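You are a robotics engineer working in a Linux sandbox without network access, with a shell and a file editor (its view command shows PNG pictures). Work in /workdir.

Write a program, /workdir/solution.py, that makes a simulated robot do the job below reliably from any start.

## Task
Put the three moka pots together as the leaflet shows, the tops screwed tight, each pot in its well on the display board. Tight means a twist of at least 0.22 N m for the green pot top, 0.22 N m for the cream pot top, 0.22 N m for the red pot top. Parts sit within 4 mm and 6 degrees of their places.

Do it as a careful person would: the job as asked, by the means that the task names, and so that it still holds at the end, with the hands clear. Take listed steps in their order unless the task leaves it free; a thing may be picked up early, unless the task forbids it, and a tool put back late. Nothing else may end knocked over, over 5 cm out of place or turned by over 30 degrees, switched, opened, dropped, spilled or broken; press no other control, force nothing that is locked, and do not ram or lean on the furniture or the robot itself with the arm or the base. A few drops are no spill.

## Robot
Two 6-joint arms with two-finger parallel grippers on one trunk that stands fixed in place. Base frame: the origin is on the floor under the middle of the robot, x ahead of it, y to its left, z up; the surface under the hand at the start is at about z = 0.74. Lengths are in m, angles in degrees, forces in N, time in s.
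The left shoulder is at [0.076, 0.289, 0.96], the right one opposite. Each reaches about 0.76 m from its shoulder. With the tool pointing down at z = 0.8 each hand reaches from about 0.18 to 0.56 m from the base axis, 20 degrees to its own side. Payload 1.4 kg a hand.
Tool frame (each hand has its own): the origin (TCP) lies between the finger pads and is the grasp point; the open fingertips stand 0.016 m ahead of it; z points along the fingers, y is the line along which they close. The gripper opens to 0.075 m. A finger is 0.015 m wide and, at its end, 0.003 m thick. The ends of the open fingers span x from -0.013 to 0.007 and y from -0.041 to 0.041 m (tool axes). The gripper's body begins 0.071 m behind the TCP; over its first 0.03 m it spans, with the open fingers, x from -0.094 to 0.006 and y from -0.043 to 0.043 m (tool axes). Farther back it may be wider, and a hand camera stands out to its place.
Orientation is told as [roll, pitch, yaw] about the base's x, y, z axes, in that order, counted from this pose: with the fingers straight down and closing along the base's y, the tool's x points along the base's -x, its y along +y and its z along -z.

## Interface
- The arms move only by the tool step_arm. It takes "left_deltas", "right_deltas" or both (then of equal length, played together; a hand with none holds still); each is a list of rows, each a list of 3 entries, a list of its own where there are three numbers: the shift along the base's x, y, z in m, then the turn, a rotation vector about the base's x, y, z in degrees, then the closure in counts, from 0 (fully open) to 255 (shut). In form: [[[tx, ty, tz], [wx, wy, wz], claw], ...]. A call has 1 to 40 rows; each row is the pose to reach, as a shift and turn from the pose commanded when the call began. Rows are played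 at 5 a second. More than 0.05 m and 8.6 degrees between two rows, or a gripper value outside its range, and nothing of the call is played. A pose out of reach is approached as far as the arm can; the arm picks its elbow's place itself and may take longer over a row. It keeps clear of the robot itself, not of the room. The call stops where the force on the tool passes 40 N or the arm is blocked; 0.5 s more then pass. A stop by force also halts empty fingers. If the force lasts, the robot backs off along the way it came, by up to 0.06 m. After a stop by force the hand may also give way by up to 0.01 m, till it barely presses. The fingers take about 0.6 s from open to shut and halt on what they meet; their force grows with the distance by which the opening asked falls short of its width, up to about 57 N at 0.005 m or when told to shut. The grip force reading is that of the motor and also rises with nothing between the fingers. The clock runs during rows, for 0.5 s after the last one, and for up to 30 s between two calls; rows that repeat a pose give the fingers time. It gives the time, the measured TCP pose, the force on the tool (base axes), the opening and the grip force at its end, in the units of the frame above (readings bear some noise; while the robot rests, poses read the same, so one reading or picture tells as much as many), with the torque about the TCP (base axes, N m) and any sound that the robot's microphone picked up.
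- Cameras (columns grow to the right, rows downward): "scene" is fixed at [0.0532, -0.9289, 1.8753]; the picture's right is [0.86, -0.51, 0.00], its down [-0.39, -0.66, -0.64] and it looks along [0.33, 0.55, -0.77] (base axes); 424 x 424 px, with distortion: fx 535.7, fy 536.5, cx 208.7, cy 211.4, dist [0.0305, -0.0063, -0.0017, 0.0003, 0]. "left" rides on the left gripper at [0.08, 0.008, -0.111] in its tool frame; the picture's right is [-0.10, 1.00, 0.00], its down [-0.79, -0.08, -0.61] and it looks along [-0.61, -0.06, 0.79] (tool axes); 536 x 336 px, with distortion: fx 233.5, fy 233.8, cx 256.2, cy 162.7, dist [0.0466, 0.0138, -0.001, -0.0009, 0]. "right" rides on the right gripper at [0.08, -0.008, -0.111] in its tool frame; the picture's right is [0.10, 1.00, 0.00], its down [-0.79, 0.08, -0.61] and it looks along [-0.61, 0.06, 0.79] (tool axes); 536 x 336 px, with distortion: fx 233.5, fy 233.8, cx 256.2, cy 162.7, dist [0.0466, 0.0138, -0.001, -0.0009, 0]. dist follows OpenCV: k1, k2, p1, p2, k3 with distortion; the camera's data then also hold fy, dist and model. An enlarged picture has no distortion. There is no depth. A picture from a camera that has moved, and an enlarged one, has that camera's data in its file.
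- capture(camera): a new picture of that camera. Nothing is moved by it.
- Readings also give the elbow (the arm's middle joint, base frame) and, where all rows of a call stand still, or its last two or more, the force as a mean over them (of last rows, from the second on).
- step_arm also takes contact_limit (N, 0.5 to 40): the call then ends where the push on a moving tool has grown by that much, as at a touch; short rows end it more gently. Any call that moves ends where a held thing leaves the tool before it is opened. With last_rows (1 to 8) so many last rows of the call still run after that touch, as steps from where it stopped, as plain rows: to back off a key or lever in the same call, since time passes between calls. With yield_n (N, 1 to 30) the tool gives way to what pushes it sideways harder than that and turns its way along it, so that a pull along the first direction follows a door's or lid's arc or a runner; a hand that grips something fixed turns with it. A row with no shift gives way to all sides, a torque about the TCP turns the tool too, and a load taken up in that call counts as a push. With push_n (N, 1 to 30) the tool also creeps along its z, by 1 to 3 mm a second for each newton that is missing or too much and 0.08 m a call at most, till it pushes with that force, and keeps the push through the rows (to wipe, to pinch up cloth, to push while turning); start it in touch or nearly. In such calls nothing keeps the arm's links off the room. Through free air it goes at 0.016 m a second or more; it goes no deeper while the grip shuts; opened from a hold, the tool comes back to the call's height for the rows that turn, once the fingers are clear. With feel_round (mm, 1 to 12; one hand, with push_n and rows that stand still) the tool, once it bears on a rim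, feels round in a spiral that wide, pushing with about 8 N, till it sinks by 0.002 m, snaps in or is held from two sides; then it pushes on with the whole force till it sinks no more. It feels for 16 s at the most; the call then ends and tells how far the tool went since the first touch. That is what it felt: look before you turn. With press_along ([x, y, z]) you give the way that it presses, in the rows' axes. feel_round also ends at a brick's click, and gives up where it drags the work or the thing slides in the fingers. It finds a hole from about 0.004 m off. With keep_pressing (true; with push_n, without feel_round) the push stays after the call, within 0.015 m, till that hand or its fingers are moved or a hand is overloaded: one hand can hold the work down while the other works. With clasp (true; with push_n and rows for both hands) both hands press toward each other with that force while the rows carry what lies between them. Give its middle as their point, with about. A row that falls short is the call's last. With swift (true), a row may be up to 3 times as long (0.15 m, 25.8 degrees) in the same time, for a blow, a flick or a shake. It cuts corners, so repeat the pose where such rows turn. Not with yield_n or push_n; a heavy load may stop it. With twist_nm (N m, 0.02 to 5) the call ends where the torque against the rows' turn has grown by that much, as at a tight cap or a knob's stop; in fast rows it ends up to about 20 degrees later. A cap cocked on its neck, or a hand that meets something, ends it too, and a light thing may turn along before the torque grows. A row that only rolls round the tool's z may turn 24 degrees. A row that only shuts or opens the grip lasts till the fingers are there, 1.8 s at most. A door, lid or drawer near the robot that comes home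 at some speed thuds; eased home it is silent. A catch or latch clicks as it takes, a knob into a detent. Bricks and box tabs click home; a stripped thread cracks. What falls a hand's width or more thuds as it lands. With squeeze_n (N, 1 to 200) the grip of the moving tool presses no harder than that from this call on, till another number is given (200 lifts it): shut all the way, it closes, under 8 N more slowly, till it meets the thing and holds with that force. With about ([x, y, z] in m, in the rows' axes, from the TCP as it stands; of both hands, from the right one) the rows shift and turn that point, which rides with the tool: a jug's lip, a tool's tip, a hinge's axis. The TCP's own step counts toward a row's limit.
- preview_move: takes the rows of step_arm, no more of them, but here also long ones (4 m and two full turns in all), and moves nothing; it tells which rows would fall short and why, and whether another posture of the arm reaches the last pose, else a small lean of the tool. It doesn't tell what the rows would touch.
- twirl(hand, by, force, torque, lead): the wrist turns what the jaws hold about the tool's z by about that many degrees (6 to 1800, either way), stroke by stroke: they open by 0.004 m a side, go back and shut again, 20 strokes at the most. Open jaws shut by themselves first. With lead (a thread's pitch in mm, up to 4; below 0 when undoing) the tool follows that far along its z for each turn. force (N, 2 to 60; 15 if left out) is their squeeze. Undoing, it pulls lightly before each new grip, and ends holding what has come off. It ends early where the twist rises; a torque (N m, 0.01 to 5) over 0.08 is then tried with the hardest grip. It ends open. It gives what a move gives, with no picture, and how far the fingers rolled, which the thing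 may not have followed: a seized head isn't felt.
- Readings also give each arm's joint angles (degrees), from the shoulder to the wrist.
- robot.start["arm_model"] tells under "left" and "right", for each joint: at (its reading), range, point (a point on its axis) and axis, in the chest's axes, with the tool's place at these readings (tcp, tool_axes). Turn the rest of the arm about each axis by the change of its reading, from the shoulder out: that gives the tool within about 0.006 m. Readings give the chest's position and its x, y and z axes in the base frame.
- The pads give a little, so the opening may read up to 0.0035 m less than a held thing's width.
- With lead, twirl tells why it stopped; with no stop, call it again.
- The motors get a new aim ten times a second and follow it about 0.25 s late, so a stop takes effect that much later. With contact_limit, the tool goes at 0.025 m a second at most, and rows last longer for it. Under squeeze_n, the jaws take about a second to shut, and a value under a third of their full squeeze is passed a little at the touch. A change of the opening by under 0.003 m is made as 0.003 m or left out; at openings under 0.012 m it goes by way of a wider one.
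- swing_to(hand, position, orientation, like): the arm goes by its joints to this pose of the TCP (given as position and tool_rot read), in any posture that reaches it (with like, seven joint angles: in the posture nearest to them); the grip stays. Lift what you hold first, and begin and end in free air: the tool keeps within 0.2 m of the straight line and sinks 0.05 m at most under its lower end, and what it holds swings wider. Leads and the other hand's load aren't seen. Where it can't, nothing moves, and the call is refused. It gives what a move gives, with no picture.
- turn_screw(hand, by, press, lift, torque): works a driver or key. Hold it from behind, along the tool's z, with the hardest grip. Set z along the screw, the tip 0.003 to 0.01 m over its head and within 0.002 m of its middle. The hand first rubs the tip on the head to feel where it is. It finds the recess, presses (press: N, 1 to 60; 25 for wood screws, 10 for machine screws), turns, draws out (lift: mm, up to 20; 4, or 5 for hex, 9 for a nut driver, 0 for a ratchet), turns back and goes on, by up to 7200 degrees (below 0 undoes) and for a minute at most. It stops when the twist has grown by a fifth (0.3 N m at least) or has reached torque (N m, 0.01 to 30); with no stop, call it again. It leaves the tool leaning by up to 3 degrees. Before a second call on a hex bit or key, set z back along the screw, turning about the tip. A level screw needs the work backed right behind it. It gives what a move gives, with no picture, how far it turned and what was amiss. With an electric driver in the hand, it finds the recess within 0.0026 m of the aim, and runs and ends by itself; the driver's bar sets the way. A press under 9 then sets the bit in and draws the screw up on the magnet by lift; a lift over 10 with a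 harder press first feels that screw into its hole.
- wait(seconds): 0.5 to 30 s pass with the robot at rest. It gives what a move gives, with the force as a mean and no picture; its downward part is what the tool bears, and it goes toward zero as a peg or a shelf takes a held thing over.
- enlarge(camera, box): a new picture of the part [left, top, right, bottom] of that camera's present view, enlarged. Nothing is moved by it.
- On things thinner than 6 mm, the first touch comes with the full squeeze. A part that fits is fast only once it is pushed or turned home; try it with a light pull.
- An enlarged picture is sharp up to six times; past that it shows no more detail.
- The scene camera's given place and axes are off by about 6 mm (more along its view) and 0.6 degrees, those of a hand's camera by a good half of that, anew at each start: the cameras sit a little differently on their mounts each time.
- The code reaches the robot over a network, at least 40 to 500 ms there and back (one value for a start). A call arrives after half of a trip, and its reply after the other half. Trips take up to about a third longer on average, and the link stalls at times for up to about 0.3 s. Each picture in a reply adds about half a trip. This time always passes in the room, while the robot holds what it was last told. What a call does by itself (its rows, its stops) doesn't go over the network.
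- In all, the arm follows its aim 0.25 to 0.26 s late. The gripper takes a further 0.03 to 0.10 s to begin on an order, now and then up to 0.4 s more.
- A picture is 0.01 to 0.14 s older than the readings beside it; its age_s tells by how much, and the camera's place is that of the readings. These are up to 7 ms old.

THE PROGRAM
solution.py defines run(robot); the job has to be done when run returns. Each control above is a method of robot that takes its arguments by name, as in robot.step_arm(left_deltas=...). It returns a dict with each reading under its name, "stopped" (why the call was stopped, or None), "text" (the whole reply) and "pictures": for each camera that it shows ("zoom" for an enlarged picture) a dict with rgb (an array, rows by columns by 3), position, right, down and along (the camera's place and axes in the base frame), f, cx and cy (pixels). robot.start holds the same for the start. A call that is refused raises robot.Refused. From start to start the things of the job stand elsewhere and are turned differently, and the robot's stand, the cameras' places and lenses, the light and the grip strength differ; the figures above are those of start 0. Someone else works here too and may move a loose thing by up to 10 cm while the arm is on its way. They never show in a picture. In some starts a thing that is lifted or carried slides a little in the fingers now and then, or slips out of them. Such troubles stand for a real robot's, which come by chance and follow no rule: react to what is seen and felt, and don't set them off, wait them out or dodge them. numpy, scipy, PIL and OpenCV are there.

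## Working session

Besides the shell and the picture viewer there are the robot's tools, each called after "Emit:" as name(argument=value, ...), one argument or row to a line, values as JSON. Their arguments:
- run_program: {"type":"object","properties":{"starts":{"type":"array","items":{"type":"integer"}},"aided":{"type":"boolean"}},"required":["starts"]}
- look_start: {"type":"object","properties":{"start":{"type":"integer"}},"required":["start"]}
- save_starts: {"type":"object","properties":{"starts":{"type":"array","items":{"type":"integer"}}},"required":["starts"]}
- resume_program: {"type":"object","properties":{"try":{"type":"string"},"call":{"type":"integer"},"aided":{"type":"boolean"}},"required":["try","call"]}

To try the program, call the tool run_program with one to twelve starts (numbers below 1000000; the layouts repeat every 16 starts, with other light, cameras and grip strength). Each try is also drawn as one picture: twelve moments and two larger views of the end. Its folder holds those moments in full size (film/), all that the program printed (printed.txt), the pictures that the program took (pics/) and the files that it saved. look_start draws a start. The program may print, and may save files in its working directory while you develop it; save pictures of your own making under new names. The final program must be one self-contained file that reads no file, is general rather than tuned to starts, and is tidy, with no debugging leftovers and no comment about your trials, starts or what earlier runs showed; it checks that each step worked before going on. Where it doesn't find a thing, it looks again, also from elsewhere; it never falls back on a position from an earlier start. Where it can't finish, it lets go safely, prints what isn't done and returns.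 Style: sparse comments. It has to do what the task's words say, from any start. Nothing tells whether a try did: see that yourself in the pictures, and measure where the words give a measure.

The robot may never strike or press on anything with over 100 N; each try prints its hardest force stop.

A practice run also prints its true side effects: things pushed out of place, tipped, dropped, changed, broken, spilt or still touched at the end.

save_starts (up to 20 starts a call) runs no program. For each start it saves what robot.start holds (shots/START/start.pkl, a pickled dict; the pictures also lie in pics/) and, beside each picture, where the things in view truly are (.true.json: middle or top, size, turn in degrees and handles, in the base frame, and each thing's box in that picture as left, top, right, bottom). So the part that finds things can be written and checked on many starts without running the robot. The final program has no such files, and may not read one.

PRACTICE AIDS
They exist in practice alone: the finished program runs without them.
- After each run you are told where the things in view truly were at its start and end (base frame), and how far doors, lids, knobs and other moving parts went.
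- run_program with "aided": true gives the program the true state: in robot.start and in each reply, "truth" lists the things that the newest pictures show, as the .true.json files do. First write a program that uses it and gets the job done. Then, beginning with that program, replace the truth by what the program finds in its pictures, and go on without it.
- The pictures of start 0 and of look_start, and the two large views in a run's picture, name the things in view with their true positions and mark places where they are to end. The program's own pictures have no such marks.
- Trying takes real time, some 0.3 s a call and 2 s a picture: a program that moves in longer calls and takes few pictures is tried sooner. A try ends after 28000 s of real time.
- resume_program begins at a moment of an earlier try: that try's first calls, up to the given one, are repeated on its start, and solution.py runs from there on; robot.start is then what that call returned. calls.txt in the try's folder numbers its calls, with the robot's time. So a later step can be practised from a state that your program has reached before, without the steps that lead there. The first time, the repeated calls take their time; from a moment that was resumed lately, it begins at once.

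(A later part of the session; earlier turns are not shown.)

```bash
cd /workdir && cat src/d_model.py src/e_camera.py src/f_arm.py
```

```text
# ---------------------------------------------------------------- estimation

def spread(*sigmas):
    """Covariance of a pose from three sigmas in mm and three in degrees."""
    return np.diag((np.array(sigmas, float) * ([0.001] * 3 + [DEG] * 3)) ** 2)


def motion(A, B, point):
    """The small motion about a point that takes pose A to pose B."""
    M = B @ inv(A)
    return np.concatenate([apply(M, point) - point, rotvec(M[:3, :3])])


def twice(R):
    return np.kron(np.eye(2), R)


def lever(arm):
    """Carries a small motion over to a pivot that lies farther by this arm."""
    M = np.eye(6)
    M[:3, 3:] = np.cross(np.eye(3), arm).T
    return M


class Filter:
    """One Kalman filter over the errors of the arms, the cameras and the things."""

    def __init__(self):
        self.cov = np.zeros((0, 0))
        self.slots = {}

    def reset(self, owner, cov):
        if owner not in self.slots:
            self.slots[owner] = slice(len(self.cov), len(self.cov) + len(cov))
            self.cov = np.pad(self.cov, (0, len(cov)))
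        s = self.slots[owner]
        self.cov[s] = self.cov[:, s] = 0
        self.cov[s, s] = cov

    def loosen(self, owner, cov):
        self.cov[self.slots[owner], self.slots[owner]] += cov

    def state(self):
        return self.cov.copy(), {owner: dict(vars(owner)) for owner in self.slots}

    def restore(self, cov, owners):
        self.cov = cov.copy()
        for owner, values in owners.items():
            vars(owner).update(values)

    def slope(self, frame, against, point):
        """How the motion of one frame against another depends on all errors."""
        J = np.zeros((6, len(self.cov)))
        for sign, f in ((1, frame), (-1, against)):
            while f is not None:
                J[:, self.slots[f]] += sign * f.slope(point)
                f = f.parent
        return J

    def update(self, J, information, pull):
        gain = self.cov @ J.T @ np.linalg.inv(np.eye(len(J)) + information @ J @ self.cov @ J.T)
        self.cov -= gain @ information @ J @ self.cov
        self.cov = (self.cov + self.cov.T) / 2
        change = gain @ pull
        for owner, s in self.slots.items():
            owner.correct(change[s])


class Frame:
    """An uncertain pose, in the room or riding on another frame."""

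    def __init__(self, estimate, shape=None):
        self.estimate, self.shape = estimate, shape
        self.local, self.parent = None, None
        self.mark = np.zeros(3) if shape is None else shape.mark

    def put(self, local, cov, parent=None):
        self.local, self.parent = local, parent
        self.estimate.reset(self, cov)
        return self

    @property
    def pose(self):
        return self.local if self.parent is None else self.parent.pose @ self.local

    @property
    def at(self):
        return self.pose[:3, 3]

    @property
    def held(self):
        return isinstance(self.parent, Chain)

    def slope(self, point):
        M = lever(point - apply(self.pose, self.mark))
        return M if self.parent is None else M @ twice(self.parent.pose[:3, :3])

    def correct(self, x):
        self.local = shifted(self.local, x, apply(self.local, self.mark))


class Chain:
    """The links of an arm, and the errors by which the hand's true pose differs from its reading."""

    parent = None
    axes = np.array([(0, 0, 1), (0, 1, 0), (0, 1, 0), (0, 1, 0), (1, 0, 0), (0, 0, 1)], float)
    links = np.array([(0, 0, 0), (0.02, 0, 0), (0, 0, 0.264), (0.245, 0, 0.06), (0, 0, -0.074), (0, 0, 0)])
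    foot, wrist = np.array([0.06, 0.3, 0]), np.array([0.044, 0, 0.1663])
    sigmas = np.concatenate([[0.0045] * 3, [0.001] * 18, DEG * np.array(
        [2, 2, 2, 2, 2, 4] + [0.15] * 6 + [0, 1, 1, 10, 10, 0] + [0.8, 0.8])])

    def __init__(self, estimate, side, chest):
        self.base = chest + self.foot * (1, side, 1)
        ends = DEG * np.array([[148 * side, -88, -62, -178, -88, -118], [-173 * side, 118, 85, -2, 88, 118]])
        self.low, self.high = ends.min(0), ends.max(0)
        self.estimate, self.angles = estimate, np.zeros(6)
        self.forget()

    def forget(self):
        self.errors = np.zeros(len(self.sigmas))
        self.estimate.reset(self, np.diag(self.sigmas ** 2))
        self.set(self.angles)

    def frames(self, q, shifts=np.zeros((7, 3)), lean=(0, 0)):
        out = [pose(self.base, rot((*lean, 0)))]
        for link, shift, axis, angle in zip(self.links, shifts, self.axes, q):
            out.append(out[-1] @ pose(link + shift, rot(axis * angle)))
        return out[1:] + [out[-1] @ pose(shifts[6] - self.wrist)]

    def solve(self, T):
        """Joint angles of a pose as it is read; the arm is stretched out toward one that is too far."""
        w = apply(T, self.wrist) - self.base
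        swing = math.atan2(w[1], w[0])
        M = rot_z(-swing) @ T[:3, :3]
        pitch = math.atan2(M[0, 2], M[2, 2])
        upper, fore, drop = self.links[2, 2], norm(self.links[3]), -self.links[4, 2]
        r, z = norm(w[:2]) - self.links[1, 0] + drop * math.sin(pitch), w[2] + drop * math.cos(pitch)
        d = min(max(math.hypot(r, z), 0.05), upper + fore - 1e-6)
        shoulder = math.atan2(r, z) - math.acos((upper ** 2 + d * d - fore ** 2) / (2 * upper * d))
        elbow = (math.asin((upper ** 2 + fore ** 2 - d * d) / (2 * upper * fore))
                 + math.atan2(self.links[3, 2], self.links[3, 0]))
        return np.array([swing, shoulder, elbow, pitch - shoulder - elbow,
                         -math.asin(np.clip(M[1, 2], -1, 1)), math.atan2(M[1, 0], M[1, 1])])

    def truly(self, q, errors=None):
        shifts, offsets, gains, sags, lean = np.split(self.errors if errors is None else errors, (21, 27, 33, 39))
        frames = np.array(self.frames(q))
        axes = np.einsum("kij,kj->ki", frames[:6, :3, :3], self.axes)
        loads = np.cross(axes, apply(frames[6], (0.044, 0, 0.1)) - frames[:6, :3, 3])[:, 2]
        return self.frames(q + offsets + gains * q + sags * loads, shifts.reshape(7, 3), lean)[6]

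    def angles_for(self, T, margin=0.0):
        """The angles to command so that the hand truly gets to T; None if there are none."""
        aim = T
        for _ in range(3):
            q = self.solve(aim)
            aim = self.frames(q)[6] @ inv(self.truly(q)) @ T
        q = self.solve(aim)
        return q if (q > self.low + margin).all() and (q < self.high - margin).all() else None

    def heading(self, point):
        return math.atan2(point[1] - self.base[1], point[0] - self.base[0])

    def drift(self, share):
        self.estimate.loosen(self, np.diag((share * self.sigmas) ** 2))

    def set(self, q):
        self.angles, self.pose, self.slopes = q, self.truly(q), None

    def slope(self, point):
        if self.slopes is None:
            self.slopes = np.array([motion(self.pose, self.truly(self.angles, self.errors + e), self.pose[:3, 3])
                                    for e in 1e-5 * np.eye(len(self.errors))]).T / 1e-5
        return lever(point - self.pose[:3, 3]) @ self.slopes

    def correct(self, x):
        self.errors = self.errors + x
        self.pose = self.truly(self.angles)


def search(view, pts, tangents, weights, pivot, cov, count=120, step=1.5):
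    """The likely motion about the pivot that lays the outline best on the picture's edges."""
    pick = slice(None, None, max(1, len(pts) // count))
    pts, tangents, weights = pts[pick], tangents[pick], weights[pick] / weights[pick].sum()
    values, vectors = np.linalg.eigh(cov)
    root = vectors * np.sqrt(np.maximum(values, 0))
    J = edge_slopes(view, pts, tangents, pivot)[2] @ root
    values, vectors = np.linalg.eigh(2 * J.T @ (J * weights[:, None]))
    pixels, ways = np.sqrt(np.maximum(values[3:], 1e-9)), (root @ vectors[:, 3:]).T

    def support(x):
        R = Rotation.from_rotvec(x[:, 3:]).as_matrix().transpose(0, 2, 1)
        traced = view.trace((pts - pivot) @ R + (pivot + x[:, :3])[:, None], tangents @ R)
        return view.support(*traced, 0.9 * 1.5 ** round(math.log(pitch / step, 1.5))) @ weights

    best, extent, pitch = np.zeros(3), 3.5 * pixels, step
    while np.prod(2 * (extent // pitch) + 1) > 6000:
        pitch *= 1.2
    while True:
        axes = [np.arange(-(e // pitch), e // pitch + 1) * pitch / p for e, p in zip(extent, pixels)]
        grid = best + np.stack(np.meshgrid(*axes), -1).reshape(-1, 3)
        score = np.concatenate([support(x) for x in np.array_split(grid @ ways, 1 + len(grid) // 100)])
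        best = grid[(score * np.exp(-0.015 * (grid ** 2).sum(1))).argmax()]
        if pitch <= step:
            return best @ ways
        extent, pitch = np.minimum(extent, 1.5 * pitch), max(step, pitch / 2.5)


Fit = namedtuple("Fit", "information pull quality share points pose")


def fit(view, shape, T, cov, blockers=()):
    """Lays a shape that is expected at T (camera frame) on the picture.

    Gives the information and pull of its edges, their quality, the share and number of them in view, and its pose.
    """
    pivot = apply(T, shape.mark)
    spacing = float(np.clip(3 * norm(pivot) / view.focal[0], 0.001, 0.003))
    pts, tangents, weights, share = visible_outline(view, shape, T, blockers, spacing)
    if len(pts) < 20:
        return None
    x = search(view, pts, tangents, weights, pivot, cov)
    for reaches in ((3, 2.2), (1.8, 1.5, 1.5)):
        placed = shifted(T, x, pivot)
        pts, tangents, weights, share = visible_outline(view, shape, placed, blockers, spacing)
        if len(pts) < 20:
            return None
        for reach in reaches:
            M = shifted(T, x, pivot) @ inv(placed)
            outline = apply(M, pts), tangents @ M[:3, :3].T
            information, pull = edge_equations(view, *outline, weights, pivot + x[:3], reach)
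            pull = pull + information @ x
            x = cov @ np.linalg.solve(np.eye(6) + information @ cov, pull)
    uv, normals = view.trace(*outline)
    quality = float(view.support(uv, normals) @ balanced(normals, weights))
    return Fit(information, pull, quality, share, len(pts), shifted(T, x, pivot))


def tilted(T, mark):
    """The pose, and poses that are tilted all round about the mark."""
    tilts = [(0, 0, 0), *circle(10 * DEG, 0, 6)[0], *circle(20 * DEG, 0, 12)[0]]
    return [T @ pose(mark, rot(tilt)) @ pose(-mark) for tilt in tilts]


Sight = namedtuple("Sight", "quality share credible")
SURE = 0.55


def in_line(shape, mark, other, other_mark):
    """Whether two shapes with these marks (camera frame) may overlap in a picture."""
    sizes = sum(math.hypot(s.radius, s.mark[2]) / norm(m) for s, m in ((shape, mark), (other, other_mark)))
    return norm(unit(mark) - unit(other_mark)) < sizes


class Camera(Frame):
    def __init__(self, estimate, robot, name):
        super().__init__(estimate)
        self.robot, self.name = robot, name

    def picture(self, box=None):
        if box is None:
            return View(self.robot.capture(camera=self.name)["pictures"][self.name])
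        return View(self.robot.enlarge(camera=self.name, box=[int(b) for b in box])["pictures"]["zoom"])

    def mosaic(self, area):
        """One sharp picture of the points of an area, put together from enlarged ones."""
        whole = self.picture()
        seen = apply(inv(whole.given), area)
        uv = whole.project(seen)
        uv = uv[((uv > 0) & (uv < whole.size - 1)).all(1)]
        zoom = float(np.clip(np.median(seen[:, 2]) / whole.focal[0] / 0.0008, 2, 5))
        low, side = np.floor(uv.min(0)), int(whole.size.min() / zoom)
        size = tuple(int(n) for n in (uv.max(0) - low) * zoom)
        f, centre = whole.focal[0] * zoom, (whole.centre - low) * zoom
        total = np.zeros((*size[::-1], 4), np.float32)
        for cell in np.unique((uv - low) // (side - 8), axis=0):
            corner = np.clip(low + cell * (side - 8) - 4, 0, whole.size - side)
            tile = self.picture([*corner, *(corner + side)])
            fade = np.minimum(cv2.distanceTransform(tile.clear.astype(np.uint8), cv2.DIST_C, 3), 12)[..., None]
            scale = f / tile.focal[0]
            warp = np.column_stack([scale * np.eye(2), centre - scale * tile.centre])
            total += cv2.warpAffine(np.dstack([tile.rgb * fade, fade]), warp, size)
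        right, down, along, position = whole.given[:3].T
        view = View({"rgb": total[..., :3] / np.maximum(total[..., 3:], 1e-3), "f": f, "cx": centre[0] + 0.5,
                     "cy": centre[1] + 0.5, "right": right, "down": down, "along": along, "position": position})
        view.clear *= total[..., 3] > 3
        return view

    def expectation(self, thing, point=None):
        J = twice(self.pose[:3, :3].T) @ self.estimate.slope(
            thing, self, apply(thing.pose, thing.mark) if point is None else point)
        return J, J @ self.estimate.cov @ J.T

    def in_view(self, view, things):
        """The things that reach into the picture, each with its pose and with what may hide it."""
        back = inv(self.pose)
        poses = {t: back @ t.pose for t in things}
        marks = {t: apply(T, t.mark) for t, T in poses.items()}
        found = []
        for t in things:
            outside = np.abs(view.project(marks[t]) - view.size / 2) - view.size / 2
            if marks[t][2] > 0.03 and outside.max() < view.focal[0] * t.shape.radius / marks[t][2]:
                near = [o for o in things if o is not t and in_line(t.shape, marks[t], o.shape, marks[o])]
                found.append((t, poses[t], [(o.shape, poses[o]) for o in near]))
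        return found

    def align(self, view, things):
        """A first, coarse fit of the camera to all that it sees."""
        found = self.in_view(view, things)
        outlines = [visible_outline(view, t.shape, T, blockers) for t, T, blockers in found]
        if sum(len(o[0]) for o in outlines) < 40:
            return
        pts, tangents, weights = (np.concatenate([o[k] for o in outlines]) for k in range(3))
        pivot = pts.mean(0)
        J = np.average([self.expectation(f[0], apply(self.pose, pivot))[0] for f in found], 0,
                       [len(o[0]) for o in outlines])
        cov = J @ self.estimate.cov @ J.T
        slopes = edge_slopes(view, pts, tangents, pivot)[2]
        information = slopes.T @ slopes / len(pts)
        if np.trace(information @ cov) > 3 ** 2:
            x = search(view, pts, tangents, weights, pivot, cov, 400)
            self.estimate.update(J, information / 2, information @ x / 2)

    def measure(self, view, thing, blockers=(), doubted=False):
        """Fits one thing and, if the fit is credible, learns from it; a doubted one may have shifted or tilted."""
        J, cov = self.expectation(thing)
        T = inv(self.pose) @ thing.pose
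        floor = spread(0.15, 0.15, 0.9, 0.3, 0.3, 0.3) * max(1.0, norm(T[:3, 3]) / view.focal[0] / 0.0005) ** 2
        result = fit(view, thing.shape, T, cov + 4 * floor, blockers)
        if result is None:
            return Sight(0.0, 0.0, False)
        information, pull, quality, share, points, _ = result
        if doubted and quality < SURE and isinstance(thing.shape, Round):
            fits = [fit(view, thing.shape, P, spread(4, 4, 4, 4, 4, 4), blockers) for P in tilted(T, thing.mark)]
            best = max([result] + [f for f in fits if f and f.share > 0.4], key=lambda f: f.quality)
            if best.quality > max(0.45, quality + 0.13):
                thing.local = thing.local @ inv(T) @ best.pose
                self.estimate.loosen(thing, spread(3, 3, 3, 4, 4, 4))
                return self.measure(view, thing, blockers)
        damping = np.linalg.inv(np.eye(6) + information @ floor)
        information, pull = damping @ information, damping @ pull
        x = np.linalg.solve(information + np.linalg.inv(100 * (cov + floor)), pull)
        surprise = x @ np.linalg.solve(np.eye(6) + information @ cov, information @ x)
        credible = quality > 0.28 and (share > 0.2 or points > 80) and surprise < 40
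        if credible:
            self.estimate.update(J, information, pull)
        return Sight(quality, share, credible)

    def observe(self, view, things, doubted):
        self.align(view, [t for t in things if not t.held])
        found = self.in_view(view, things)
        found.sort(key=lambda f: -f[0].shape.radius / norm(f[1][:3, 3]))
        return {thing: self.measure(view, thing, blockers, thing in doubted) for thing, _, blockers in found}


# ---------------------------------------------------------------- the arms

class Trouble(Exception):
    """A step did not work out."""


class Stopped(Trouble):
    """A move ended early."""


def reading(reply, side):
    return pose(reply[side + "_position"], Rotation.from_euler("xyz", reply[side + "_tool_rot"], True).as_matrix())


def distance(A, B, shift, turn):
    """The way from A to B, counted in steps of this shift (m) or turn (degrees)."""
    return max(norm(B[:3, 3] - A[:3, 3]) / shift, norm(rotvec(B[:3, :3] @ A[:3, :3].T)) / DEG / turn)


class Arm:
    def __init__(self, robot, estimate, name):
        self.robot, self.name, self.side = robot, name, 1 if name == "left" else -1
        self.chain = Chain(estimate, self.side, robot.start["chest position"])
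        self.fingers = Frame(estimate, Gripper(Gripper.opening)).put(np.eye(4), np.zeros((6, 6)), self.chain)
        self.note(robot.start)
        self.command, self.claw = self.read, 0
        self.mount = inv(self.read) @ View(robot.start["pictures"][name]).given
        self.camera = Camera(estimate, robot, name).put(self.mount, spread(2.7, 2.7, 3, 0.25, 0.25, 0.25), self.chain)

    def note(self, reply):
        self.read = reading(reply, self.name)
        self.force = np.array(reply[self.name + "_contact_force"])
        self.torque = np.array(reply[self.name + "_torque"])
        self.gap = self.fingers.shape.gap = reply[self.name + "_finger_gap"]
        self.chain.set(self.chain.solve(self.read))

    @property
    def pose(self):
        return self.chain.pose

    def picture(self, box=None):
        """A picture of the hand's camera, with the fingers measured and then masked."""
        view = self.camera.picture(box)
        self.read = view.given @ inv(self.mount)
        self.chain.set(self.chain.solve(self.read))
        self.camera.measure(view, self.fingers)
        view.cover([apply(inv(self.camera.local), corners) for corners in self.fingers.shape.solids()])
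        return view

    def solids(self, q=None):
        """Corners of boxes round the arm's links."""
        frames = self.chain.frames(self.chain.angles if q is None else q)
        joints = [self.chain.base - 0.05 * UP] + [T[:3, 3] for T in frames[1:5]]
        links = [np.vstack([a + 0.04 * CUBE, b + 0.04 * CUBE]) for a, b in zip(joints, joints[1:])]
        hand = [(0.045, 0, 0.1) + CUBE * (0.06, 0.065, 0.115), (-0.05, 0, 0.122) + CUBE * (0.06, 0.03, 0.025)]
        return links + [apply(frames[6], corners) for corners in hand]

    def play(self, aims, **options):
        """Plays poses, given as they are read, as rows."""
        for k in range(0, len(aims), 40):
            rows = [[(T[:3, 3] - self.command[:3, 3]).tolist(),
                     (rotvec(T[:3, :3] @ self.command[:3, :3].T) / DEG).tolist(), self.claw] for T in aims[k:k + 40]]
            try:
                reply = self.robot.step_arm(**{self.name + "_deltas": rows}, **options)
            except self.robot.Refused as refusal:
                raise Trouble(f"the {self.name} arm refused a move: {refusal}") from None
            self.note(reply)
            self.command = self.read if reply["stopped"] else aims[k:k + 40][-1]
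            if reply["stopped"]:
                raise Stopped(reply["stopped"])
            if "out of reach" in reply["text"]:
                self.anchor(reply)

    def anchor(self, reply):
        """After a row that fell short, makes the pose that was reached the commanded one."""
        self.command = self.read
        with contextlib.suppress(self.robot.Refused):
            self.note(self.robot.swing_to(hand=self.name, position=reply[self.name + "_position"],
                                          orientation=reply[self.name + "_tool_rot"],
                                          like=reply[self.name + "_joint angles"]))

    def aim(self, T):
        q = self.chain.angles_for(T)
        if q is None:
            raise Trouble(f"a pose is out of the {self.name} arm's reach")
        return self.chain.frames(q)[6]

    def line(self, aim, step, **options):
        n = max(1, math.ceil(distance(self.command, aim, step, 7)))
        self.play([blend(self.command, aim, (i + 1) / n) for i in range(n)], **options)

    def move(self, T, step=0.02, **options):
        self.line(self.aim(T), step, **options)

    def ease(self, T):
        """Comes down to T so slowly that the hand trails steadily."""
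        over = above(T, 0.01)
        if self.chain.angles_for(over) is not None:
            self.move(over)
        self.move(T, 0.004)

    def stir(self, radius):
        turns = np.linspace(0, 6 * math.pi, 25)
        self.play([pose(rot_z(a) @ (radius * math.sin(a / 6), 0, 0)) @ self.command for a in turns])

    def creep(self, T, **options):
        """Moves slowly by what is left from where the hand is to T."""
        aim = self.aim(T)
        self.line(pose(np.clip(self.command[:3, 3] - self.read[:3, 3], -0.005, 0.005)) @ aim, 0.004, **options)

    def bend(self, q1):
        q0, n = self.chain.solve(self.command), 1
        while np.abs(q1 - q0).max() > 0.2 * DEG:
            aims = [self.chain.frames(q0 + (q1 - q0) * i / n)[6] for i in range(n + 1)]
            worst = max(distance(a, b, 0.04, 8) for a, b in zip(aims, aims[1:]))
            if worst < 1:
                return self.play(aims[1:])
            n = math.ceil(n * worst + 0.01)

    def open_to(self, gap):
        """Sets the opening for the moves to come."""
        self.claw = int(np.clip(round(255 * (1 - gap / Gripper.opening)), 0, 255))

    def grip(self, gap, squeeze=200):
        self.open_to(gap)
        self.play([self.command], squeeze_n=squeeze)
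```

```bash
cd /workdir && cat src/i_plan.py
```

```text
# ---------------------------------------------------------------- planning

class Handling:
    """How a part is held, and how it sits on the thing under it; the table is in mm."""

    def __init__(self, room, part):
        shape, pot = part.shape, room.pots[part.shape.size]
        n, h = 1000 * shape.neck, 1000 * shape.height
        under = {"funnel": "boiler", "plate": "funnel", "top": "boiler", "lid": "top"}.get(shape.kind)
        # fingertips' depth, gap on the part and off it, how deep it sits, and how far above that it enters,
        # is let go, counts as stuck
        *lengths, self.squeeze, self.max_tilt = {
            "boiler": (9, 2 * n, 2 * n + 20, 6, 6, -1, 2.2, 25, 70),
            "funnel": (5, 2 * n - 2, 2 * n + 18, h - 1.2, h, 6.5, 13, 22, 60),
            "plate": (5.5, 2 * n - 1.8, 2 * n + 18, 2.8, 3, 1, 5, 7, 40),
            "top": (18, 2.3 * n - 18, 2.3 * n - 33, 4, 10, -1, 2.2, 200, 40),
            "lid": (13, 16, 40, 5, 5, -0.5, 2.4, 20, 50),
        }[shape.kind]
        self.depth, self.width, self.free, sunk, self.entry, self.short, self.stuck = np.array(lengths) / 1000
        self.part, self.pot, self.board, self.inside = part, pot, room.board, shape.kind == "top"
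        self.free = min(self.free, Gripper.opening)
        self.base = pot[under] if under else room.board
        self.offset = (self.base.shape.height - sunk) * UP + (0 if under else Board.wells[shape.size])
        self.thread = 0.006 * self.inside
        self.press, self.mounted, self.failures = 0.0, False, 0

    def done(self):
        return self.mounted and self.part.parent is self.base

    def stack(self):
        """The board and the parts of this pot that are in their seats."""
        return [self.board] + [part for part in self.pot.values() if isinstance(part.parent, Frame)]

    def seat(self):
        return apply(self.base.pose, self.offset)

    def beneath(self):
        """What the part stands on or in, if it is at its seat."""
        return self.stack() if norm((self.part.at - self.seat())[:2]) < self.part.shape.radius else []

    def grasp(self, yaw, tilt):
        """The hand's pose on the part; a top is held from inside, by its rim."""
        height = self.part.shape.height - (0 if self.inside else self.depth)
        if self.beneath():
            height = max(height, self.base.at[2] + self.base.shape.height + 0.001 - self.part.at[2])
        anchor = np.array([0.007, 0, self.depth - Gripper.tip] if self.inside else [0, 0, -Gripper.tip])
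        anchor += (-0.0085 * math.sin(tilt), 0, 0.01 * max(0.0, 0.7 - math.cos(tilt)))
        R = righting(self.part.pose).T @ rot_z(yaw) @ rot_y(-tilt)
        return pose(apply(self.part.pose, height * UP), R) @ pose(-anchor)

    def rise(self):
        """How far the part stands above the fingertips that hold it."""
        return self.depth + self.part.shape.radius * norm(self.part.pose[:2, 2])

    def misfit(self, screwed=False):
        """How far the part's rim is from its place, and the height along the thread that this is counted from."""
        off = apply(inv(self.base.pose) @ self.part.pose, self.part.mark) - self.part.mark - self.offset
        height = -self.thread if screwed else float(np.clip(off[2], -self.thread, 0))
        return off - height * UP, height

    def sits(self, screwed=False):
        off, level = self.misfit(screwed)[0], self.part.pose[:3, 2] @ self.base.pose[:3, 2]
        return not self.part.held and norm(off[:2]) < 0.0032 and abs(off[2]) < 0.0025 and level > math.cos(4.5 * DEG)

    def settle(self, screwed=False):
        """From now on the part rides on its base."""
        off, height = self.misfit(screwed)
        turn = rot_z(yaw_of(inv(self.base.pose) @ self.part.pose))
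        self.part.put(pose(self.offset + (*off[:2], height), turn), spread(0.6, 0.6, 0.3, 0.5, 0.5, 0), self.base)

    def cocked(self):
        return self.part.shape.kind == "funnel" and not self.part.held and norm(self.misfit()[0][:2]) < 0.008

    def askew(self):
        return wrap(yaw_of(self.part.pose) - yaw_of(self.board.pose))

    def holds(self, gap):
        return -0.004 < gap - self.width < (0.006 if self.inside else 0.002)

    def hand(self, in_hand, spot, yaw):
        """The hand's pose that brings the part it holds to a spot, or to its seat if that is None."""
        point, lean = spot or (self.seat(), 0)
        R = rot_z(-yaw_of(righting(in_hand))) @ righting(in_hand)
        return pose(point, rot_z(yaw)) @ self.part.shape.rest(lean) @ pose(-R @ in_hand[:3, 3], R)


def stations(T, entry):
    """The two poses on the way down to T from which the hand looks."""
    near = above(T, entry + 0.012)
    return near @ pose(0.05 * UP), near


Plan = namedtuple("Plan", "cost arm yaw tilt")
MARGIN = DEG * np.array([5, 5, 9, 3, 20, 6])
ROLLS = DEG * np.arange(-110, 111, 10)


class Planner:
    def __init__(self, room):
        self.room = room
        self.rack, self.table = [], None

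    def note_table(self):
        """The table is known to reach as far as things stand on it; the rack is where the plates begin."""
        room = self.room
        self.rack = [pot["plate"].at[:2] + (0.03, 0) for pot in room.pots if pot["plate"] in room.known]
        feet = [apply(thing.pose, thing.shape.foot)[:, :2] for thing in room.known]
        self.table = cv2.convexHull(np.vstack(feet).astype(np.float32))

    def stance(self, arm, point, hand_at, entry, gap, load, ignore, reserve=1.0, rolls=ROLLS):
        """The cost and the yaw of the best way to come down on a point."""
        options = [(math.inf, 0.0)]
        for yaw in arm.chain.heading(point) + rolls:
            poses = [hand_at(yaw), *stations(hand_at(yaw), entry)]
            angles = (arm.chain.angles_for(T, reserve * MARGIN) for T in poses if abs(T[2, 1]) < 0.1 / reserve)
            angles = list(itertools.takewhile(lambda q: q is not None, angles))
            clear = self.room.clearance(poses, gap, load, ignore).min() if len(angles) == len(poses) else 0
            if clear > 0.004 * reserve:
                elbow, lean, roll = np.min(angles, 0)[2] / DEG, *np.abs(angles[0][4:]) / DEG
                cost = 0.1 * roll + 0.3 * lean + 0.5 * max(0, -30 - elbow) + 3000 * max(0, 0.015 - clear)
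                options.append((cost, yaw))
        return min(options)

    def put_stance(self, arm, how, in_hand, spot, reserve=1.0):
        """A part that is laid on its side is turned across the arm, whose wrist can then lean either way."""
        point, lean = spot or (how.seat(), 0)
        entry, ignore = (0, []) if spot else (how.entry, how.stack())
        return self.stance(arm, point, functools.partial(how.hand, in_hand, spot), entry, max(how.width, how.free),
                           apply(in_hand, how.part.shape.hull), [how.part, *ignore], reserve,
                           ROLLS[np.abs(np.sign(lean) * np.cos(ROLLS) + 0.3) < 0.35])

    def spots(self, how, arm):
        """Free places on the table, each with a lean for the part; first those that suit the seat's arm too."""
        shape = how.part.shape
        pts = np.array([(x, y, TABLE) for x in np.arange(0.23, 0.6, 0.015) for y in np.arange(-0.55, 0.55, 0.015)])
        inside = np.array([cv2.pointPolygonTest(self.table, p[:2], True) for p in pts])
        free = [thing.shape.distance(apply(inv(thing.pose), pts))
                for thing in self.room.placed() if thing is not how.part]
        free += [np.linalg.norm(pts[:, :2] - xy, axis=1) - 0.09 for xy in self.rack]
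        free = np.min(free, 0) - shape.radius
        elsewhere = np.linalg.norm((pts - how.part.at)[:, :2], axis=1) > 0.08
        usable = np.flatnonzero((free > 0.015) & (inside > shape.radius - 0.01) & elsewhere)
        awkward = [np.abs(np.linalg.norm((pts - a.chain.base)[:, :2], axis=1) - 0.3) + 2 * np.maximum(0.07 - free, 0)
                   for a in (arm, self.room.nearest_arm(how.seat()))]
        points = [pts[i] for cost in (np.max(awkward, 0), awkward[0]) for i in usable[cost[usable].argsort()][:42:7]]
        leans = [0, shape.leans[0], -shape.leans[0]] if shape.leans and leaning(how.part.pose, 45) else [0]
        return [(point, lean) for lean in leans for point in points]

    def grasps(self, how, reserve):
        part, gap = how.part, max(how.width, how.free)
        tilts = range(-30 * leaning(part.pose, 12), how.max_tilt + 1, 5)
        if leaning(part.pose, 30) and not how.inside:
            tilts = range(-120, 141, 5)
        for tilt, arm in itertools.product(sorted(tilts, key=abs), self.room.arms):
            grasp = functools.partial(how.grasp, tilt=tilt * DEG)
            cost, yaw = self.stance(arm, part.at, grasp, how.rise(), gap, None, [part, *how.beneath()], reserve)
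            if cost < math.inf:
                yield Plan(abs(tilt) + cost, arm, yaw, tilt * DEG)

    def taking(self, how):
        """The best grasp that brings a part to its seat or, failing that, to a place for a second grasp."""
        best = Plan(math.inf, None, None, None)
        straight, spots = inv(how.grasp(0, 0)) @ how.part.pose, []
        if any(self.put_stance(arm, how, straight, None)[0] < math.inf for arm in self.room.arms):
            spots = self.spots(how, self.room.nearest_arm(how.part.at))
        for reserve in (1, 0.3):
            grasps = list(self.grasps(how, reserve))
            for spot in [None, *spots]:
                for plan in grasps:
                    if plan.cost < best.cost:
                        in_hand = inv(how.grasp(plan.yaw, plan.tilt)) @ how.part.pose
                        cost = plan.cost + self.put_stance(plan.arm, how, in_hand, spot)[0]
                        best = plan._replace(cost=cost) if cost < best.cost else best
                if best.arm:
                    return best
        self.room.lose(how.part)
        raise Trouble(f"no way was found to take the {how.part.shape.name}")

    def putting(self, arm, how, spots):
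        """The first of the spots (None is the seat) where the held part can be put, with the yaw for it."""
        for spot in spots:
            cost, yaw = self.put_stance(arm, how, how.part.local, spot, 0.6)
            if cost < math.inf:
                return spot, yaw
        raise Trouble(f"no way was found to put the {how.part.shape.name} down")

    def beside(self, arm, T):
        """A pose near T from which what lies under T is seen from the side, past any held part."""
        load = self.room.load(arm)
        for side, back in ((0.1, 0.03), (0.12, 0.08), (0.07, 0)):
            poses = [T @ pose((0, y, back)) for y in (-side, side)]
            for aside in sorted(poses, key=lambda P: norm(P[:3, 3] - arm.pose[:3, 3])):
                clear = self.room.clearance([aside], arm.gap, load)[0]
                if clear > 0.025 and arm.chain.angles_for(aside, MARGIN) is not None:
                    return aside
        return T

    def turning(self, how):
        """The arm for turning a top on its boiler, with the yaw that a stroke begins at and its length."""
        options = []
        for arm in self.room.arms:
            yaws = arm.chain.heading(how.part.at) + DEG * np.arange(100, -101, -10)
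            poses = [[T, stations(T, how.depth)[1]] for T in (how.grasp(yaw, 0) for yaw in yaws)]
            fine = [all(arm.chain.angles_for(T, MARGIN) is not None for T in pair)
                    and self.room.clearance(pair, how.width, None, [how.part]).min() > 0.008 for pair in poses]
            for (run,) in ndimage.find_objects(ndimage.label(fine)[0]):
                span = yaws[run][0] - yaws[run][-1]
                options.append((span / norm(how.part.at - arm.chain.base), arm, yaws[run][0], span))
        if not options or max(option[3] for option in options) < 60 * DEG:
            raise Trouble(f"no way was found to turn the {how.part.shape.name}")
        return max(options, key=lambda option: option[0])[1:]

    @staticmethod
    def raised(chain, q, z):
        """The angles with the hand lifted to z, and drawn in as far as that needs."""
        T = chain.truly(q)
        if z < T[2, 3] + 0.003:
            return q
        inward = unit((chain.base - T[:3, 3]) * (1, 1, 0))
        tries = (chain.angles_for(pose(d * inward) @ above(T, z - T[2, 3]), MARGIN / 2)
                 for d in np.arange(0, 0.2, 0.01))
        return next((angles for angles in tries if angles is not None), q)

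    def route(self, arm, end):
        """The lowest way to these angles that keeps the hand and its load clear of everything."""
        chain, start = arm.chain, arm.chain.solve(arm.command)
        load = self.room.load(arm)
        ends = np.array([chain.truly(q)[:3, 3] for q in (start, end)])
        best = (-math.inf, None)
        for z in np.arange(ends[:, 2].min(), 1.06, 0.02):
            stops = [start, self.raised(chain, start, z), self.raised(chain, end, z), end]
            poses = np.array([chain.truly(q) for a, b in zip(stops, stops[1:])
                              for q in np.linspace(a, b, 2 + int(np.abs(b - a).max() / DEG / 2))])
            allowance = np.maximum(0.03 - np.linalg.norm(poses[:, None, :3, 3] - ends, axis=2).min(1), 0)
            clear = (self.room.clearance(poses, arm.gap, load) + allowance).min()
            best = max(best, (clear - 0.02 * (z - 0.9), stops[1:]), key=lambda option: option[0])
            if clear > 0.022:
                break
        if best[0] < 0.006:
            raise Trouble(f"no free way was found for the {arm.name} arm")
        return best[1]
```

```bash
cd /workdir && cat src/j_job.py; cat rt.py t27.py t29.py
```

```text
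# ---------------------------------------------------------------- the job

TIGHT = 0.22
TRIES = 2
LOOKOUTS = ((20, 0.22), (10, 0.5), (-25, 0.5), (-55, 0.3), (-25, 0.22))


def folded(arm, swing=50):
    return DEG * np.array([swing * arm.side, -15, 25, -10, 0, 0])


class Job:
    def __init__(self, robot):
        self.room = Room(robot)
        self.planner = Planner(self.room)
        self.steps = [Handling(self.room, pot[kind]) for kind in KINDS for pot in self.room.pots[::-1]]
        self.out = None

    def park(self, arm, swing=50):
        for stop in self.planner.route(arm, folded(arm, swing)):
            arm.bend(stop)
        if self.out is arm:
            self.out = None

    def travel(self, arm, T):
        if self.out not in (None, arm):
            self.park(self.out)
        self.out = arm
        arm.chain.drift(0.03)
        for stop in self.planner.route(arm, arm.chain.solve(arm.aim(T))):
            arm.bend(stop)

    def approach(self, arm, T, entry):
        """Travels to the upper station over T, or as near to it as the arm reaches."""
        far, near = stations(T, entry)
        poses = (blend(far, near, s) for s in (0, 0.3, 0.6))
        self.travel(arm, next((P for P in poses if arm.chain.angles_for(P, MARGIN / 4) is not None), near))

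    def rise(self, arm, height):
        q = self.planner.raised(arm.chain, arm.chain.solve(arm.command), arm.pose[2, 3] + height)
        arm.line(arm.chain.frames(q)[6], 0.008)

    def look_out(self, arm, heading, reach, box=None):
        """Looks from high up at the table, this far from the arm's base."""
        radius = float(np.clip(reach - 0.04, 0.18, 0.38))
        tilt = max(5 * DEG, math.atan2(reach - radius + 0.08, 0.33) - 20 * DEG)
        self.travel(arm, pose(arm.chain.base, rot_z(heading)) @ pose((radius, 0, 0), rot_y(-tilt)))
        return Shot(arm.picture(box), arm.camera)

    def look_round(self, point):
        shots, nearest = [], self.room.nearest_arm(point)
        for arm in sorted(self.room.arms, key=lambda arm: arm is not self.out):
            heading, reach = arm.chain.heading(point), norm((point - arm.chain.base)[:2])
            if arm is nearest or reach < 0.65:
                arm.open_to(Gripper.opening)
                shots += [self.look_out(arm, heading + side / reach, reach + farther, CLOSE)
                          for side, farther in ((0, 0.03), (0.09, -0.05), (0, -0.13), (-0.09, -0.05))]
        return shots

    def survey(self):
        """Finds all that stands loose, with the scene camera and both hands' cameras."""
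        room = self.room
        loose = [thing for thing in room.things if thing.parent is None]
        for arm in sorted(room.arms, key=lambda arm: arm is not self.out):
            self.park(arm, min((50, 80, 110, 135), key=lambda s: room.hidden_by(arm, folded(arm, s)) + 4e-5 * s))
        shots = [room.overview()]
        room.identify(shots, [thing for thing in loose if thing not in room.known])
        for arm in room.arms:
            some = [self.look_out(arm, swing * arm.side * DEG, reach) for swing, reach in LOOKOUTS]
            room.calibrate(arm, some)
            shots += some
        room.identify(shots, loose)
        room.identify(shots, [thing for thing in loose if thing not in room.known])

    def find(self, how):
        """Looks for a missing part round its last place, then everywhere."""
        room, part = self.room, how.part
        if room.board in room.known and part not in room.known and part.local is not None:
            room.retrieve(self.look_round(part.at), part, how.seat(), how.stack()[-1])
        for thing in (room.board, part):
            if thing not in room.known:
                self.survey()
            if thing not in room.known:
                raise Trouble(f"the {thing.shape.name} was not found")

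    def reach(self, arm, how, yaw, tilt):
        """Brings the fingers down at a part, looking twice on the way."""
        arm.open_to(how.free)
        self.approach(arm, how.grasp(yaw, tilt), how.rise())
        self.room.look(arm, [how.part])
        arm.ease(stations(how.grasp(yaw, tilt), how.rise())[1])
        self.room.look(arm, [how.part], CLOSE)
        grasp = how.grasp(yaw, tilt)
        if self.room.clearance([grasp], arm.gap, None, [how.part, *how.beneath()])[0] < 0.0005:
            raise Trouble(f"something is in the way at the {how.part.shape.name}")
        arm.creep(above(grasp, 0.006), contact_limit=18)
        arm.creep(grasp, contact_limit=18)
        if distance(arm.pose, grasp, 0.007, 6) > 1:
            raise Trouble(f"the hand did not get to the {how.part.shape.name}")

    def hold(self, arm, how):
        arm.grip(Gripper.opening if how.inside else 0, how.squeeze)
        if not how.holds(arm.gap):
            self.room.lose(how.part)
            raise Trouble(f"the fingers missed the {how.part.shape.name}")

    def pick(self, how):
        _, arm, yaw, tilt = self.planner.taking(how)
        self.reach(arm, how, yaw, tilt)
        self.hold(arm, how)
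        how.part.put(inv(arm.pose) @ how.part.pose, spread(1.5, 1.5, 1, 2, 3, 2), arm.chain)
        heights = np.arange(0.02, 0.09, 0.01)
        clear = self.room.clearance([above(arm.pose, h) for h in heights], arm.gap, self.room.load(arm))
        self.rise(arm, heights[np.argmax(clear > 0.004)])

    def check(self, arm, how, box, *others):
        """Makes sure of the part in the hand, which may have slid."""
        if not how.holds(arm.gap):
            raise Trouble(f"the {how.part.shape.name} slipped")
        self.room.estimate.loosen(how.part, spread(1.5, 0.3, 1.5, 1, 3, 0))
        self.room.look(arm, [how.part, *others], box)

    def place(self, arm, how):
        """Puts the held part into its seat or, if that is out of reach, on a free spot."""
        part = how.part
        spot, yaw = self.planner.putting(arm, how, [None, *self.planner.spots(how, arm)])
        entry, short = (0, -0.0005) if spot else (how.entry, how.short)

        def hand():
            return how.hand(part.local, spot, yaw)

        def stuck():
            return (arm.pose - hand())[2, 3] > how.stuck

        if not spot:
            self.travel(arm, self.planner.beside(arm, stations(hand(), entry)[0]))
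            self.check(arm, how, None, how.board, how.stack()[-1])
        self.approach(arm, hand(), entry)
        self.check(arm, how, None)
        for _ in range(3):
            arm.ease(stations(hand(), entry)[1])
            self.check(arm, how, CLOSE)
            arm.creep(above(hand(), entry + 0.003))
            arm.creep(above(hand(), short))
            if stuck():
                arm.stir(0.004)
            if not stuck():
                break
        arm.grip(how.free)
        self.leave(arm, how, hand() @ part.local)

    def leave(self, arm, how, place):
        """Draws back from a part and looks at it, in doubt from another side too."""
        room, part = self.room, how.part
        part.put(place, spread(2, 2, 2.5, 3, 3, 3))
        room.estimate.loosen(how.pot["boiler"], spread(1, 1, 0, 0, 0, 0))
        self.rise(arm, how.depth + 0.012)
        if abs(arm.gap - how.free) > 0.01:
            arm.grip(how.free)
        if room.look(arm, [part], CLOSE) < SURE or not how.sits():
            self.rise(arm, 0.04)
            self.travel(arm, self.planner.beside(arm, arm.pose))
            room.estimate.loosen(part, spread(2, 2, 2, 1, 1, 0))
            room.look(arm, [part])

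    def press_home(self, how):
        """Pushes down the high side of a part that is cocked in its seat."""
        part, arm = how.part, self.room.nearest_arm(how.part.at)

        def fingers(T):
            high = part.mark + (part.shape.radius - 0.003) * unit(part.pose[2, :3] * (1, 1, 0))
            return pose(apply(T, high) + Gripper.tip * UP, rot_z(arm.chain.heading(part.at)))

        arm.open_to(how.free)
        self.approach(arm, fingers(part.pose), 0)
        self.room.look(arm, [part])
        arm.open_to(0.004)
        arm.ease(stations(fingers(part.pose), 0)[1])
        home = pose(how.seat(), righting(part.pose) @ part.pose[:3, :3])
        with contextlib.suppress(Stopped):
            for T in (part.pose, home):
                arm.creep(fingers(T), contact_limit=18)
        self.rise(arm, 0.02)
        self.leave(arm, how, home)

    def stroke(self, arm, how, yaw, angle):
        """Turns a top clockwise, pressing it down so that its well brakes the boiler; gives the last twist."""
        push, twists = 24 - 2 * how.part.shape.size, []
        self.hold(arm, how)
        turns = np.linspace(0, angle, math.ceil(angle / DEG / 8) + 1)
        for chunk in np.array_split(turns, math.ceil(len(turns) / 5)):
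            arm.play([arm.aim(above(how.grasp(yaw - turn, 0), -how.press)) for turn in chunk])
            how.press = float(np.clip(how.press + (push - arm.force[2]) / 4000, 0.002, 0.025))
            twists.append(arm.torque[2])
        arm.move(how.grasp(yaw - angle, 0))
        arm.grip(how.free)
        how.part.local = how.part.local @ pose(R=rot_z(-angle))
        for thing, cov in ((how.board, spread(1, 1, 0, 0, 0, 0.5)), (how.base, spread(1, 1, 0, 0, 0, 0)),
                           (how.part, spread(0.5, 0.5, 1.5, 0.5, 0.5, 0))):
            self.room.estimate.loosen(thing, cov)
        return np.mean(twists[-3:]) - max(arm.torque[2], 0)

    def turn(self, how, tight):
        """Screws a top tight, then turns the whole pot on in its well till the handle points as in the leaflet."""
        arm, yaw, span = self.planner.turning(how)
        self.reach(arm, how, yaw, 0)
        how.press, play = 0.004, 2 * DEG
        for _ in range(math.ceil(10 * math.pi / span)):
            angle = min(span, (how.askew() + play) % (2 * math.pi)) if tight else span
            tight |= self.stroke(arm, how, yaw, angle) > 1.25 * TIGHT
            if tight and abs(how.askew() + play) < 1.5 * DEG:
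                break
            back = np.linspace(yaw - angle, yaw, math.ceil(angle / DEG / 8) + 1)
            arm.play([arm.aim(how.grasp(y, 0)) for y in back])
            self.room.look(arm, [how.part], CLOSE)
            arm.move(how.grasp(yaw, 0))
        self.rise(arm, how.depth + 0.012)
        yaw = max((yaw, yaw - span), key=lambda y: abs(wrap(yaw_of(how.part.pose) - y)))
        self.approach(arm, how.grasp(yaw, 0), how.depth)
        self.room.look(arm, [how.part])
        if not (tight and how.sits(screwed=True)):
            raise Trouble(f"the {how.part.shape.name} did not screw down")
        how.settle(screwed=True)

    def screw(self, how):
        self.turn(how, tight=False)
        for _ in range(2):
            if not -4 * DEG < how.askew() < 2.5 * DEG:
                self.turn(how, tight=True)

    def mount(self, how):
        for count in range(6):
            self.find(how)
            if how.sits():
                how.settle()
                if how.inside:
                    self.screw(how)
                return
            if how.cocked() and count < 2:
                self.press_home(how)
                continue
            if not how.part.held:
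                self.pick(how)
            self.place(self.out, how)
        raise Trouble(f"the {how.part.shape.name} did not go into its place")

    def set_down(self, arm, how):
        """Lowers what the hand holds by touch, on to a free spot if there is a way to one."""
        part = how.part
        with contextlib.suppress(Trouble):
            spot, yaw = self.planner.putting(arm, how, self.planner.spots(how, arm))
            self.travel(arm, above(how.hand(part.local, spot, yaw), 0.04))
        with contextlib.suppress(Trouble):
            lowest = apply(part.pose, part.shape.skin)[:, 2].min()
            arm.move(above(arm.pose, TABLE - 0.002 - lowest), 0.004, contact_limit=14)
        arm.grip(how.free)
        part.put(part.pose, spread(3, 3, 3, 3, 3, 3))
        self.rise(arm, how.depth + 0.02)

    def recover(self, arm, how):
        part = how.part
        with contextlib.suppress(Trouble):
            if not part.held:
                arm.grip(how.free)
            self.rise(arm, 0.02 + (0 if part.held else how.depth))
        if part.held and not how.holds(arm.gap):
            self.room.lose(part.put(pose((*part.at[:2], TABLE)), np.zeros((6, 6))))
            arm.open_to(how.free)
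            with contextlib.suppress(Trouble):
                self.rise(arm, 0.02)

    def next_step(self):
        """The steps come in the leaflet's order; one that keeps failing waits for the other pots."""
        firsts = [next((how for how in self.steps if how.pot is pot and not how.done()), None)
                  for pot in self.room.pots[::-1]]
        return min((how for how in firsts if how and how.failures < 3 * TRIES), default=None,
                   key=lambda how: (how.failures >= 2 * TRIES, KINDS.index(how.part.shape.kind), how.failures >= TRIES))

    def work(self):
        self.survey()
        self.planner.note_table()
        while how := self.next_step():
            try:
                how.mounted = False
                self.unload(how if {how.part, how.board} <= set(self.room.known) else None)
                self.mount(how)
                how.mounted = True
            except Trouble as trouble:
                print(f"{how.part.shape.name}: {trouble}")
                how.failures += 1
                if self.out:
                    self.recover(self.out, how)

    def unload(self, but=None):
        for how in self.steps:
            if how.part.held and how is not but:
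                self.set_down(self.out, how)

    def withdraw(self):
        self.unload()
        if self.out:
            self.park(self.out)


def run(robot):
    job = Job(robot)
    for stage in (job.work, job.withdraw):
        try:
            stage()
        except (Trouble, robot.Refused) as trouble:
            print(f"stopped: {trouble}")
    missing = [how.part.shape.name for how in job.steps if not how.done()]
    print("not done: " + ", ".join(missing) if missing else "all three pots are put together")
import sys;sys.path.insert(0,'/workdir')
from ghost import *
def case(n):
    f=glob.glob('/workdir/tmp/ret_*start%s.pkl'%n)[0];c=pickle.load(open(f,'rb'))
    if len(c)==5: c=(*c,{'centre':[.605,.107,.756],'tilt':60,'yaw':101})
    return c
NAMES=sorted(f.split('start')[1][:-4] for f in glob.glob('/workdir/tmp/ret_*.pkl'))
def crops(shots,point,shape=None,T=None,r=70):
    out=[]
    for s in shots:
        uv=s.view.project(apply(inv(s.pose),np.array(point))).astype(int)
        if (uv>0).all() and (uv<s.view.size).all():
            im=(s.view.rgb*(0.5+0.5*s.view.clear[...,None])).astype(np.uint8)
            if T is not None: im=draw(s.view,visible_outline(s.view,shape,inv(s.pose)@T)[0],im)
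            out.append(np.pad(im,((r,r),(r,r),(0,0)))[uv[1]:uv[1]+2*r,uv[0]:uv[0]+2*r])
    return out
def sheet(rows):
    n=max(map(len,rows));z=np.zeros_like(next(r[0] for r in rows if r))
    if os.path.exists('tmp/a.png'): os.remove('tmp/a.png')
    Image.fromarray(np.vstack([np.hstack(r+[z]*(n-len(r))) for r in rows])).save('tmp/a.png')
from rt import *
J=off.judge;sc=[]
def j(shots,shape,T,*a):
    s=J(shots,shape,T,*a);sc.append((s,T));return s
off.judge=j
for n in (sys.argv[1:] if sys.argv[1] not in '01' else NAMES[int(sys.argv[1])::2]):
    room,shots,part,seat,under,tr=case(n);sc.clear();t0=time.time();room.retrieve(shots,part,seat,under)
    d=lambda T:norm(apply(T,part.shape.height/2*UP)-tr['centre'])*1e3
    good=max([s for s,T in sc if d(T)<22],default=0);bad=max([s for s,T in sc if d(T)>30],default=0)
    print(n,part in room.known,'d %.0f tilt %.0f/%.0f yaw %.0f/%.0f good %.2f bad %.2f n %d %.0fs'%(d(part.pose),math.acos(part.pose[2,2])/DEG,tr['tilt'],math.atan2(*part.pose[1::-1,2])/DEG,tr['yaw'],good,bad,len(sc),time.time()-t0),'WRONG'*int(d(part.pose)>22),flush=True)
from rt import *
def evidence(shots,shape,T,moves,blur):
    pivot,total,seen=apply(T,shape.mark/2),0,0
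    R=Rotation.from_rotvec(moves[:,3:]).as_matrix().transpose(0,2,1)
    for view,back in shots:
        pts,tangents,weights,share=visible_outline(view,shape,back@T,spacing=0.004)
        if share>0.2:
            pts=(apply(inv(back),pts)-pivot)@R+(pivot+moves[:,:3])[:,None]
            uv,normals=view.trace(apply(back,pts),tangents@back[:3,:3]@R@back[:3,:3].T)
            total=total+share*view.support(uv,normals,blur)@balanced(normals[0],weights);seen+=share
    return total+np.zeros(len(moves)),seen
def polish(shots,shape,T):
    rng=np.random.default_rng(0)
    for blur,scale in ((2.2,1),(2.2,.7),(1.5,.5),(1.5,.35),(0.9,.25),(0.9,.15),(0,.1),(0,.06)):
        moves=rng.normal(size=(200,6))*scale*np.array([.004]*3+[10*DEG]*3);moves[0]=0
        s,seen=evidence(shots,shape,T,moves,blur);T=shifted(T,moves[np.argsort(-s)[:4]].mean(0),apply(T,shape.mark/2))
    s,seen=evidence(shots,shape,T,np.zeros((1,6)),0)
    return s[0],seen,T
if __name__=='__main__':
  for f in sorted(glob.glob('tmp/gs_*.pkl'))[int(sys.argv[1])::2]:
    n=f[7:-4];room,shots,part,seat,under,tr=case(n);room.learn(shots);rest=[(s.view,inv(s.pose)) for s in room.masked(shots)];t0=time.time()
    d=lambda T:norm(apply(T,part.shape.height/2*UP)-tr['centre'])*1e3
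    P=[polish(rest,part.shape,T) for T in pickle.load(open(f,'rb'))]
    P.sort(key=lambda p:-p[0]/(p[1]+1))
    sh=lambda L:' '.join('[%.2f q%.2f n%.1f d%.0f t%.0f]'%(s/(w+1),s/w,w,d(T),math.acos(T[2,2])/DEG) for s,w,T in L)
    print(n,tr['tilt'],sh([p for p in P if d(p[2])<22][:1]),'| bad',sh([p for p in P if d(p[2])>30][:2]),'%.0fs'%(time.time()-t0),flush=True)
```

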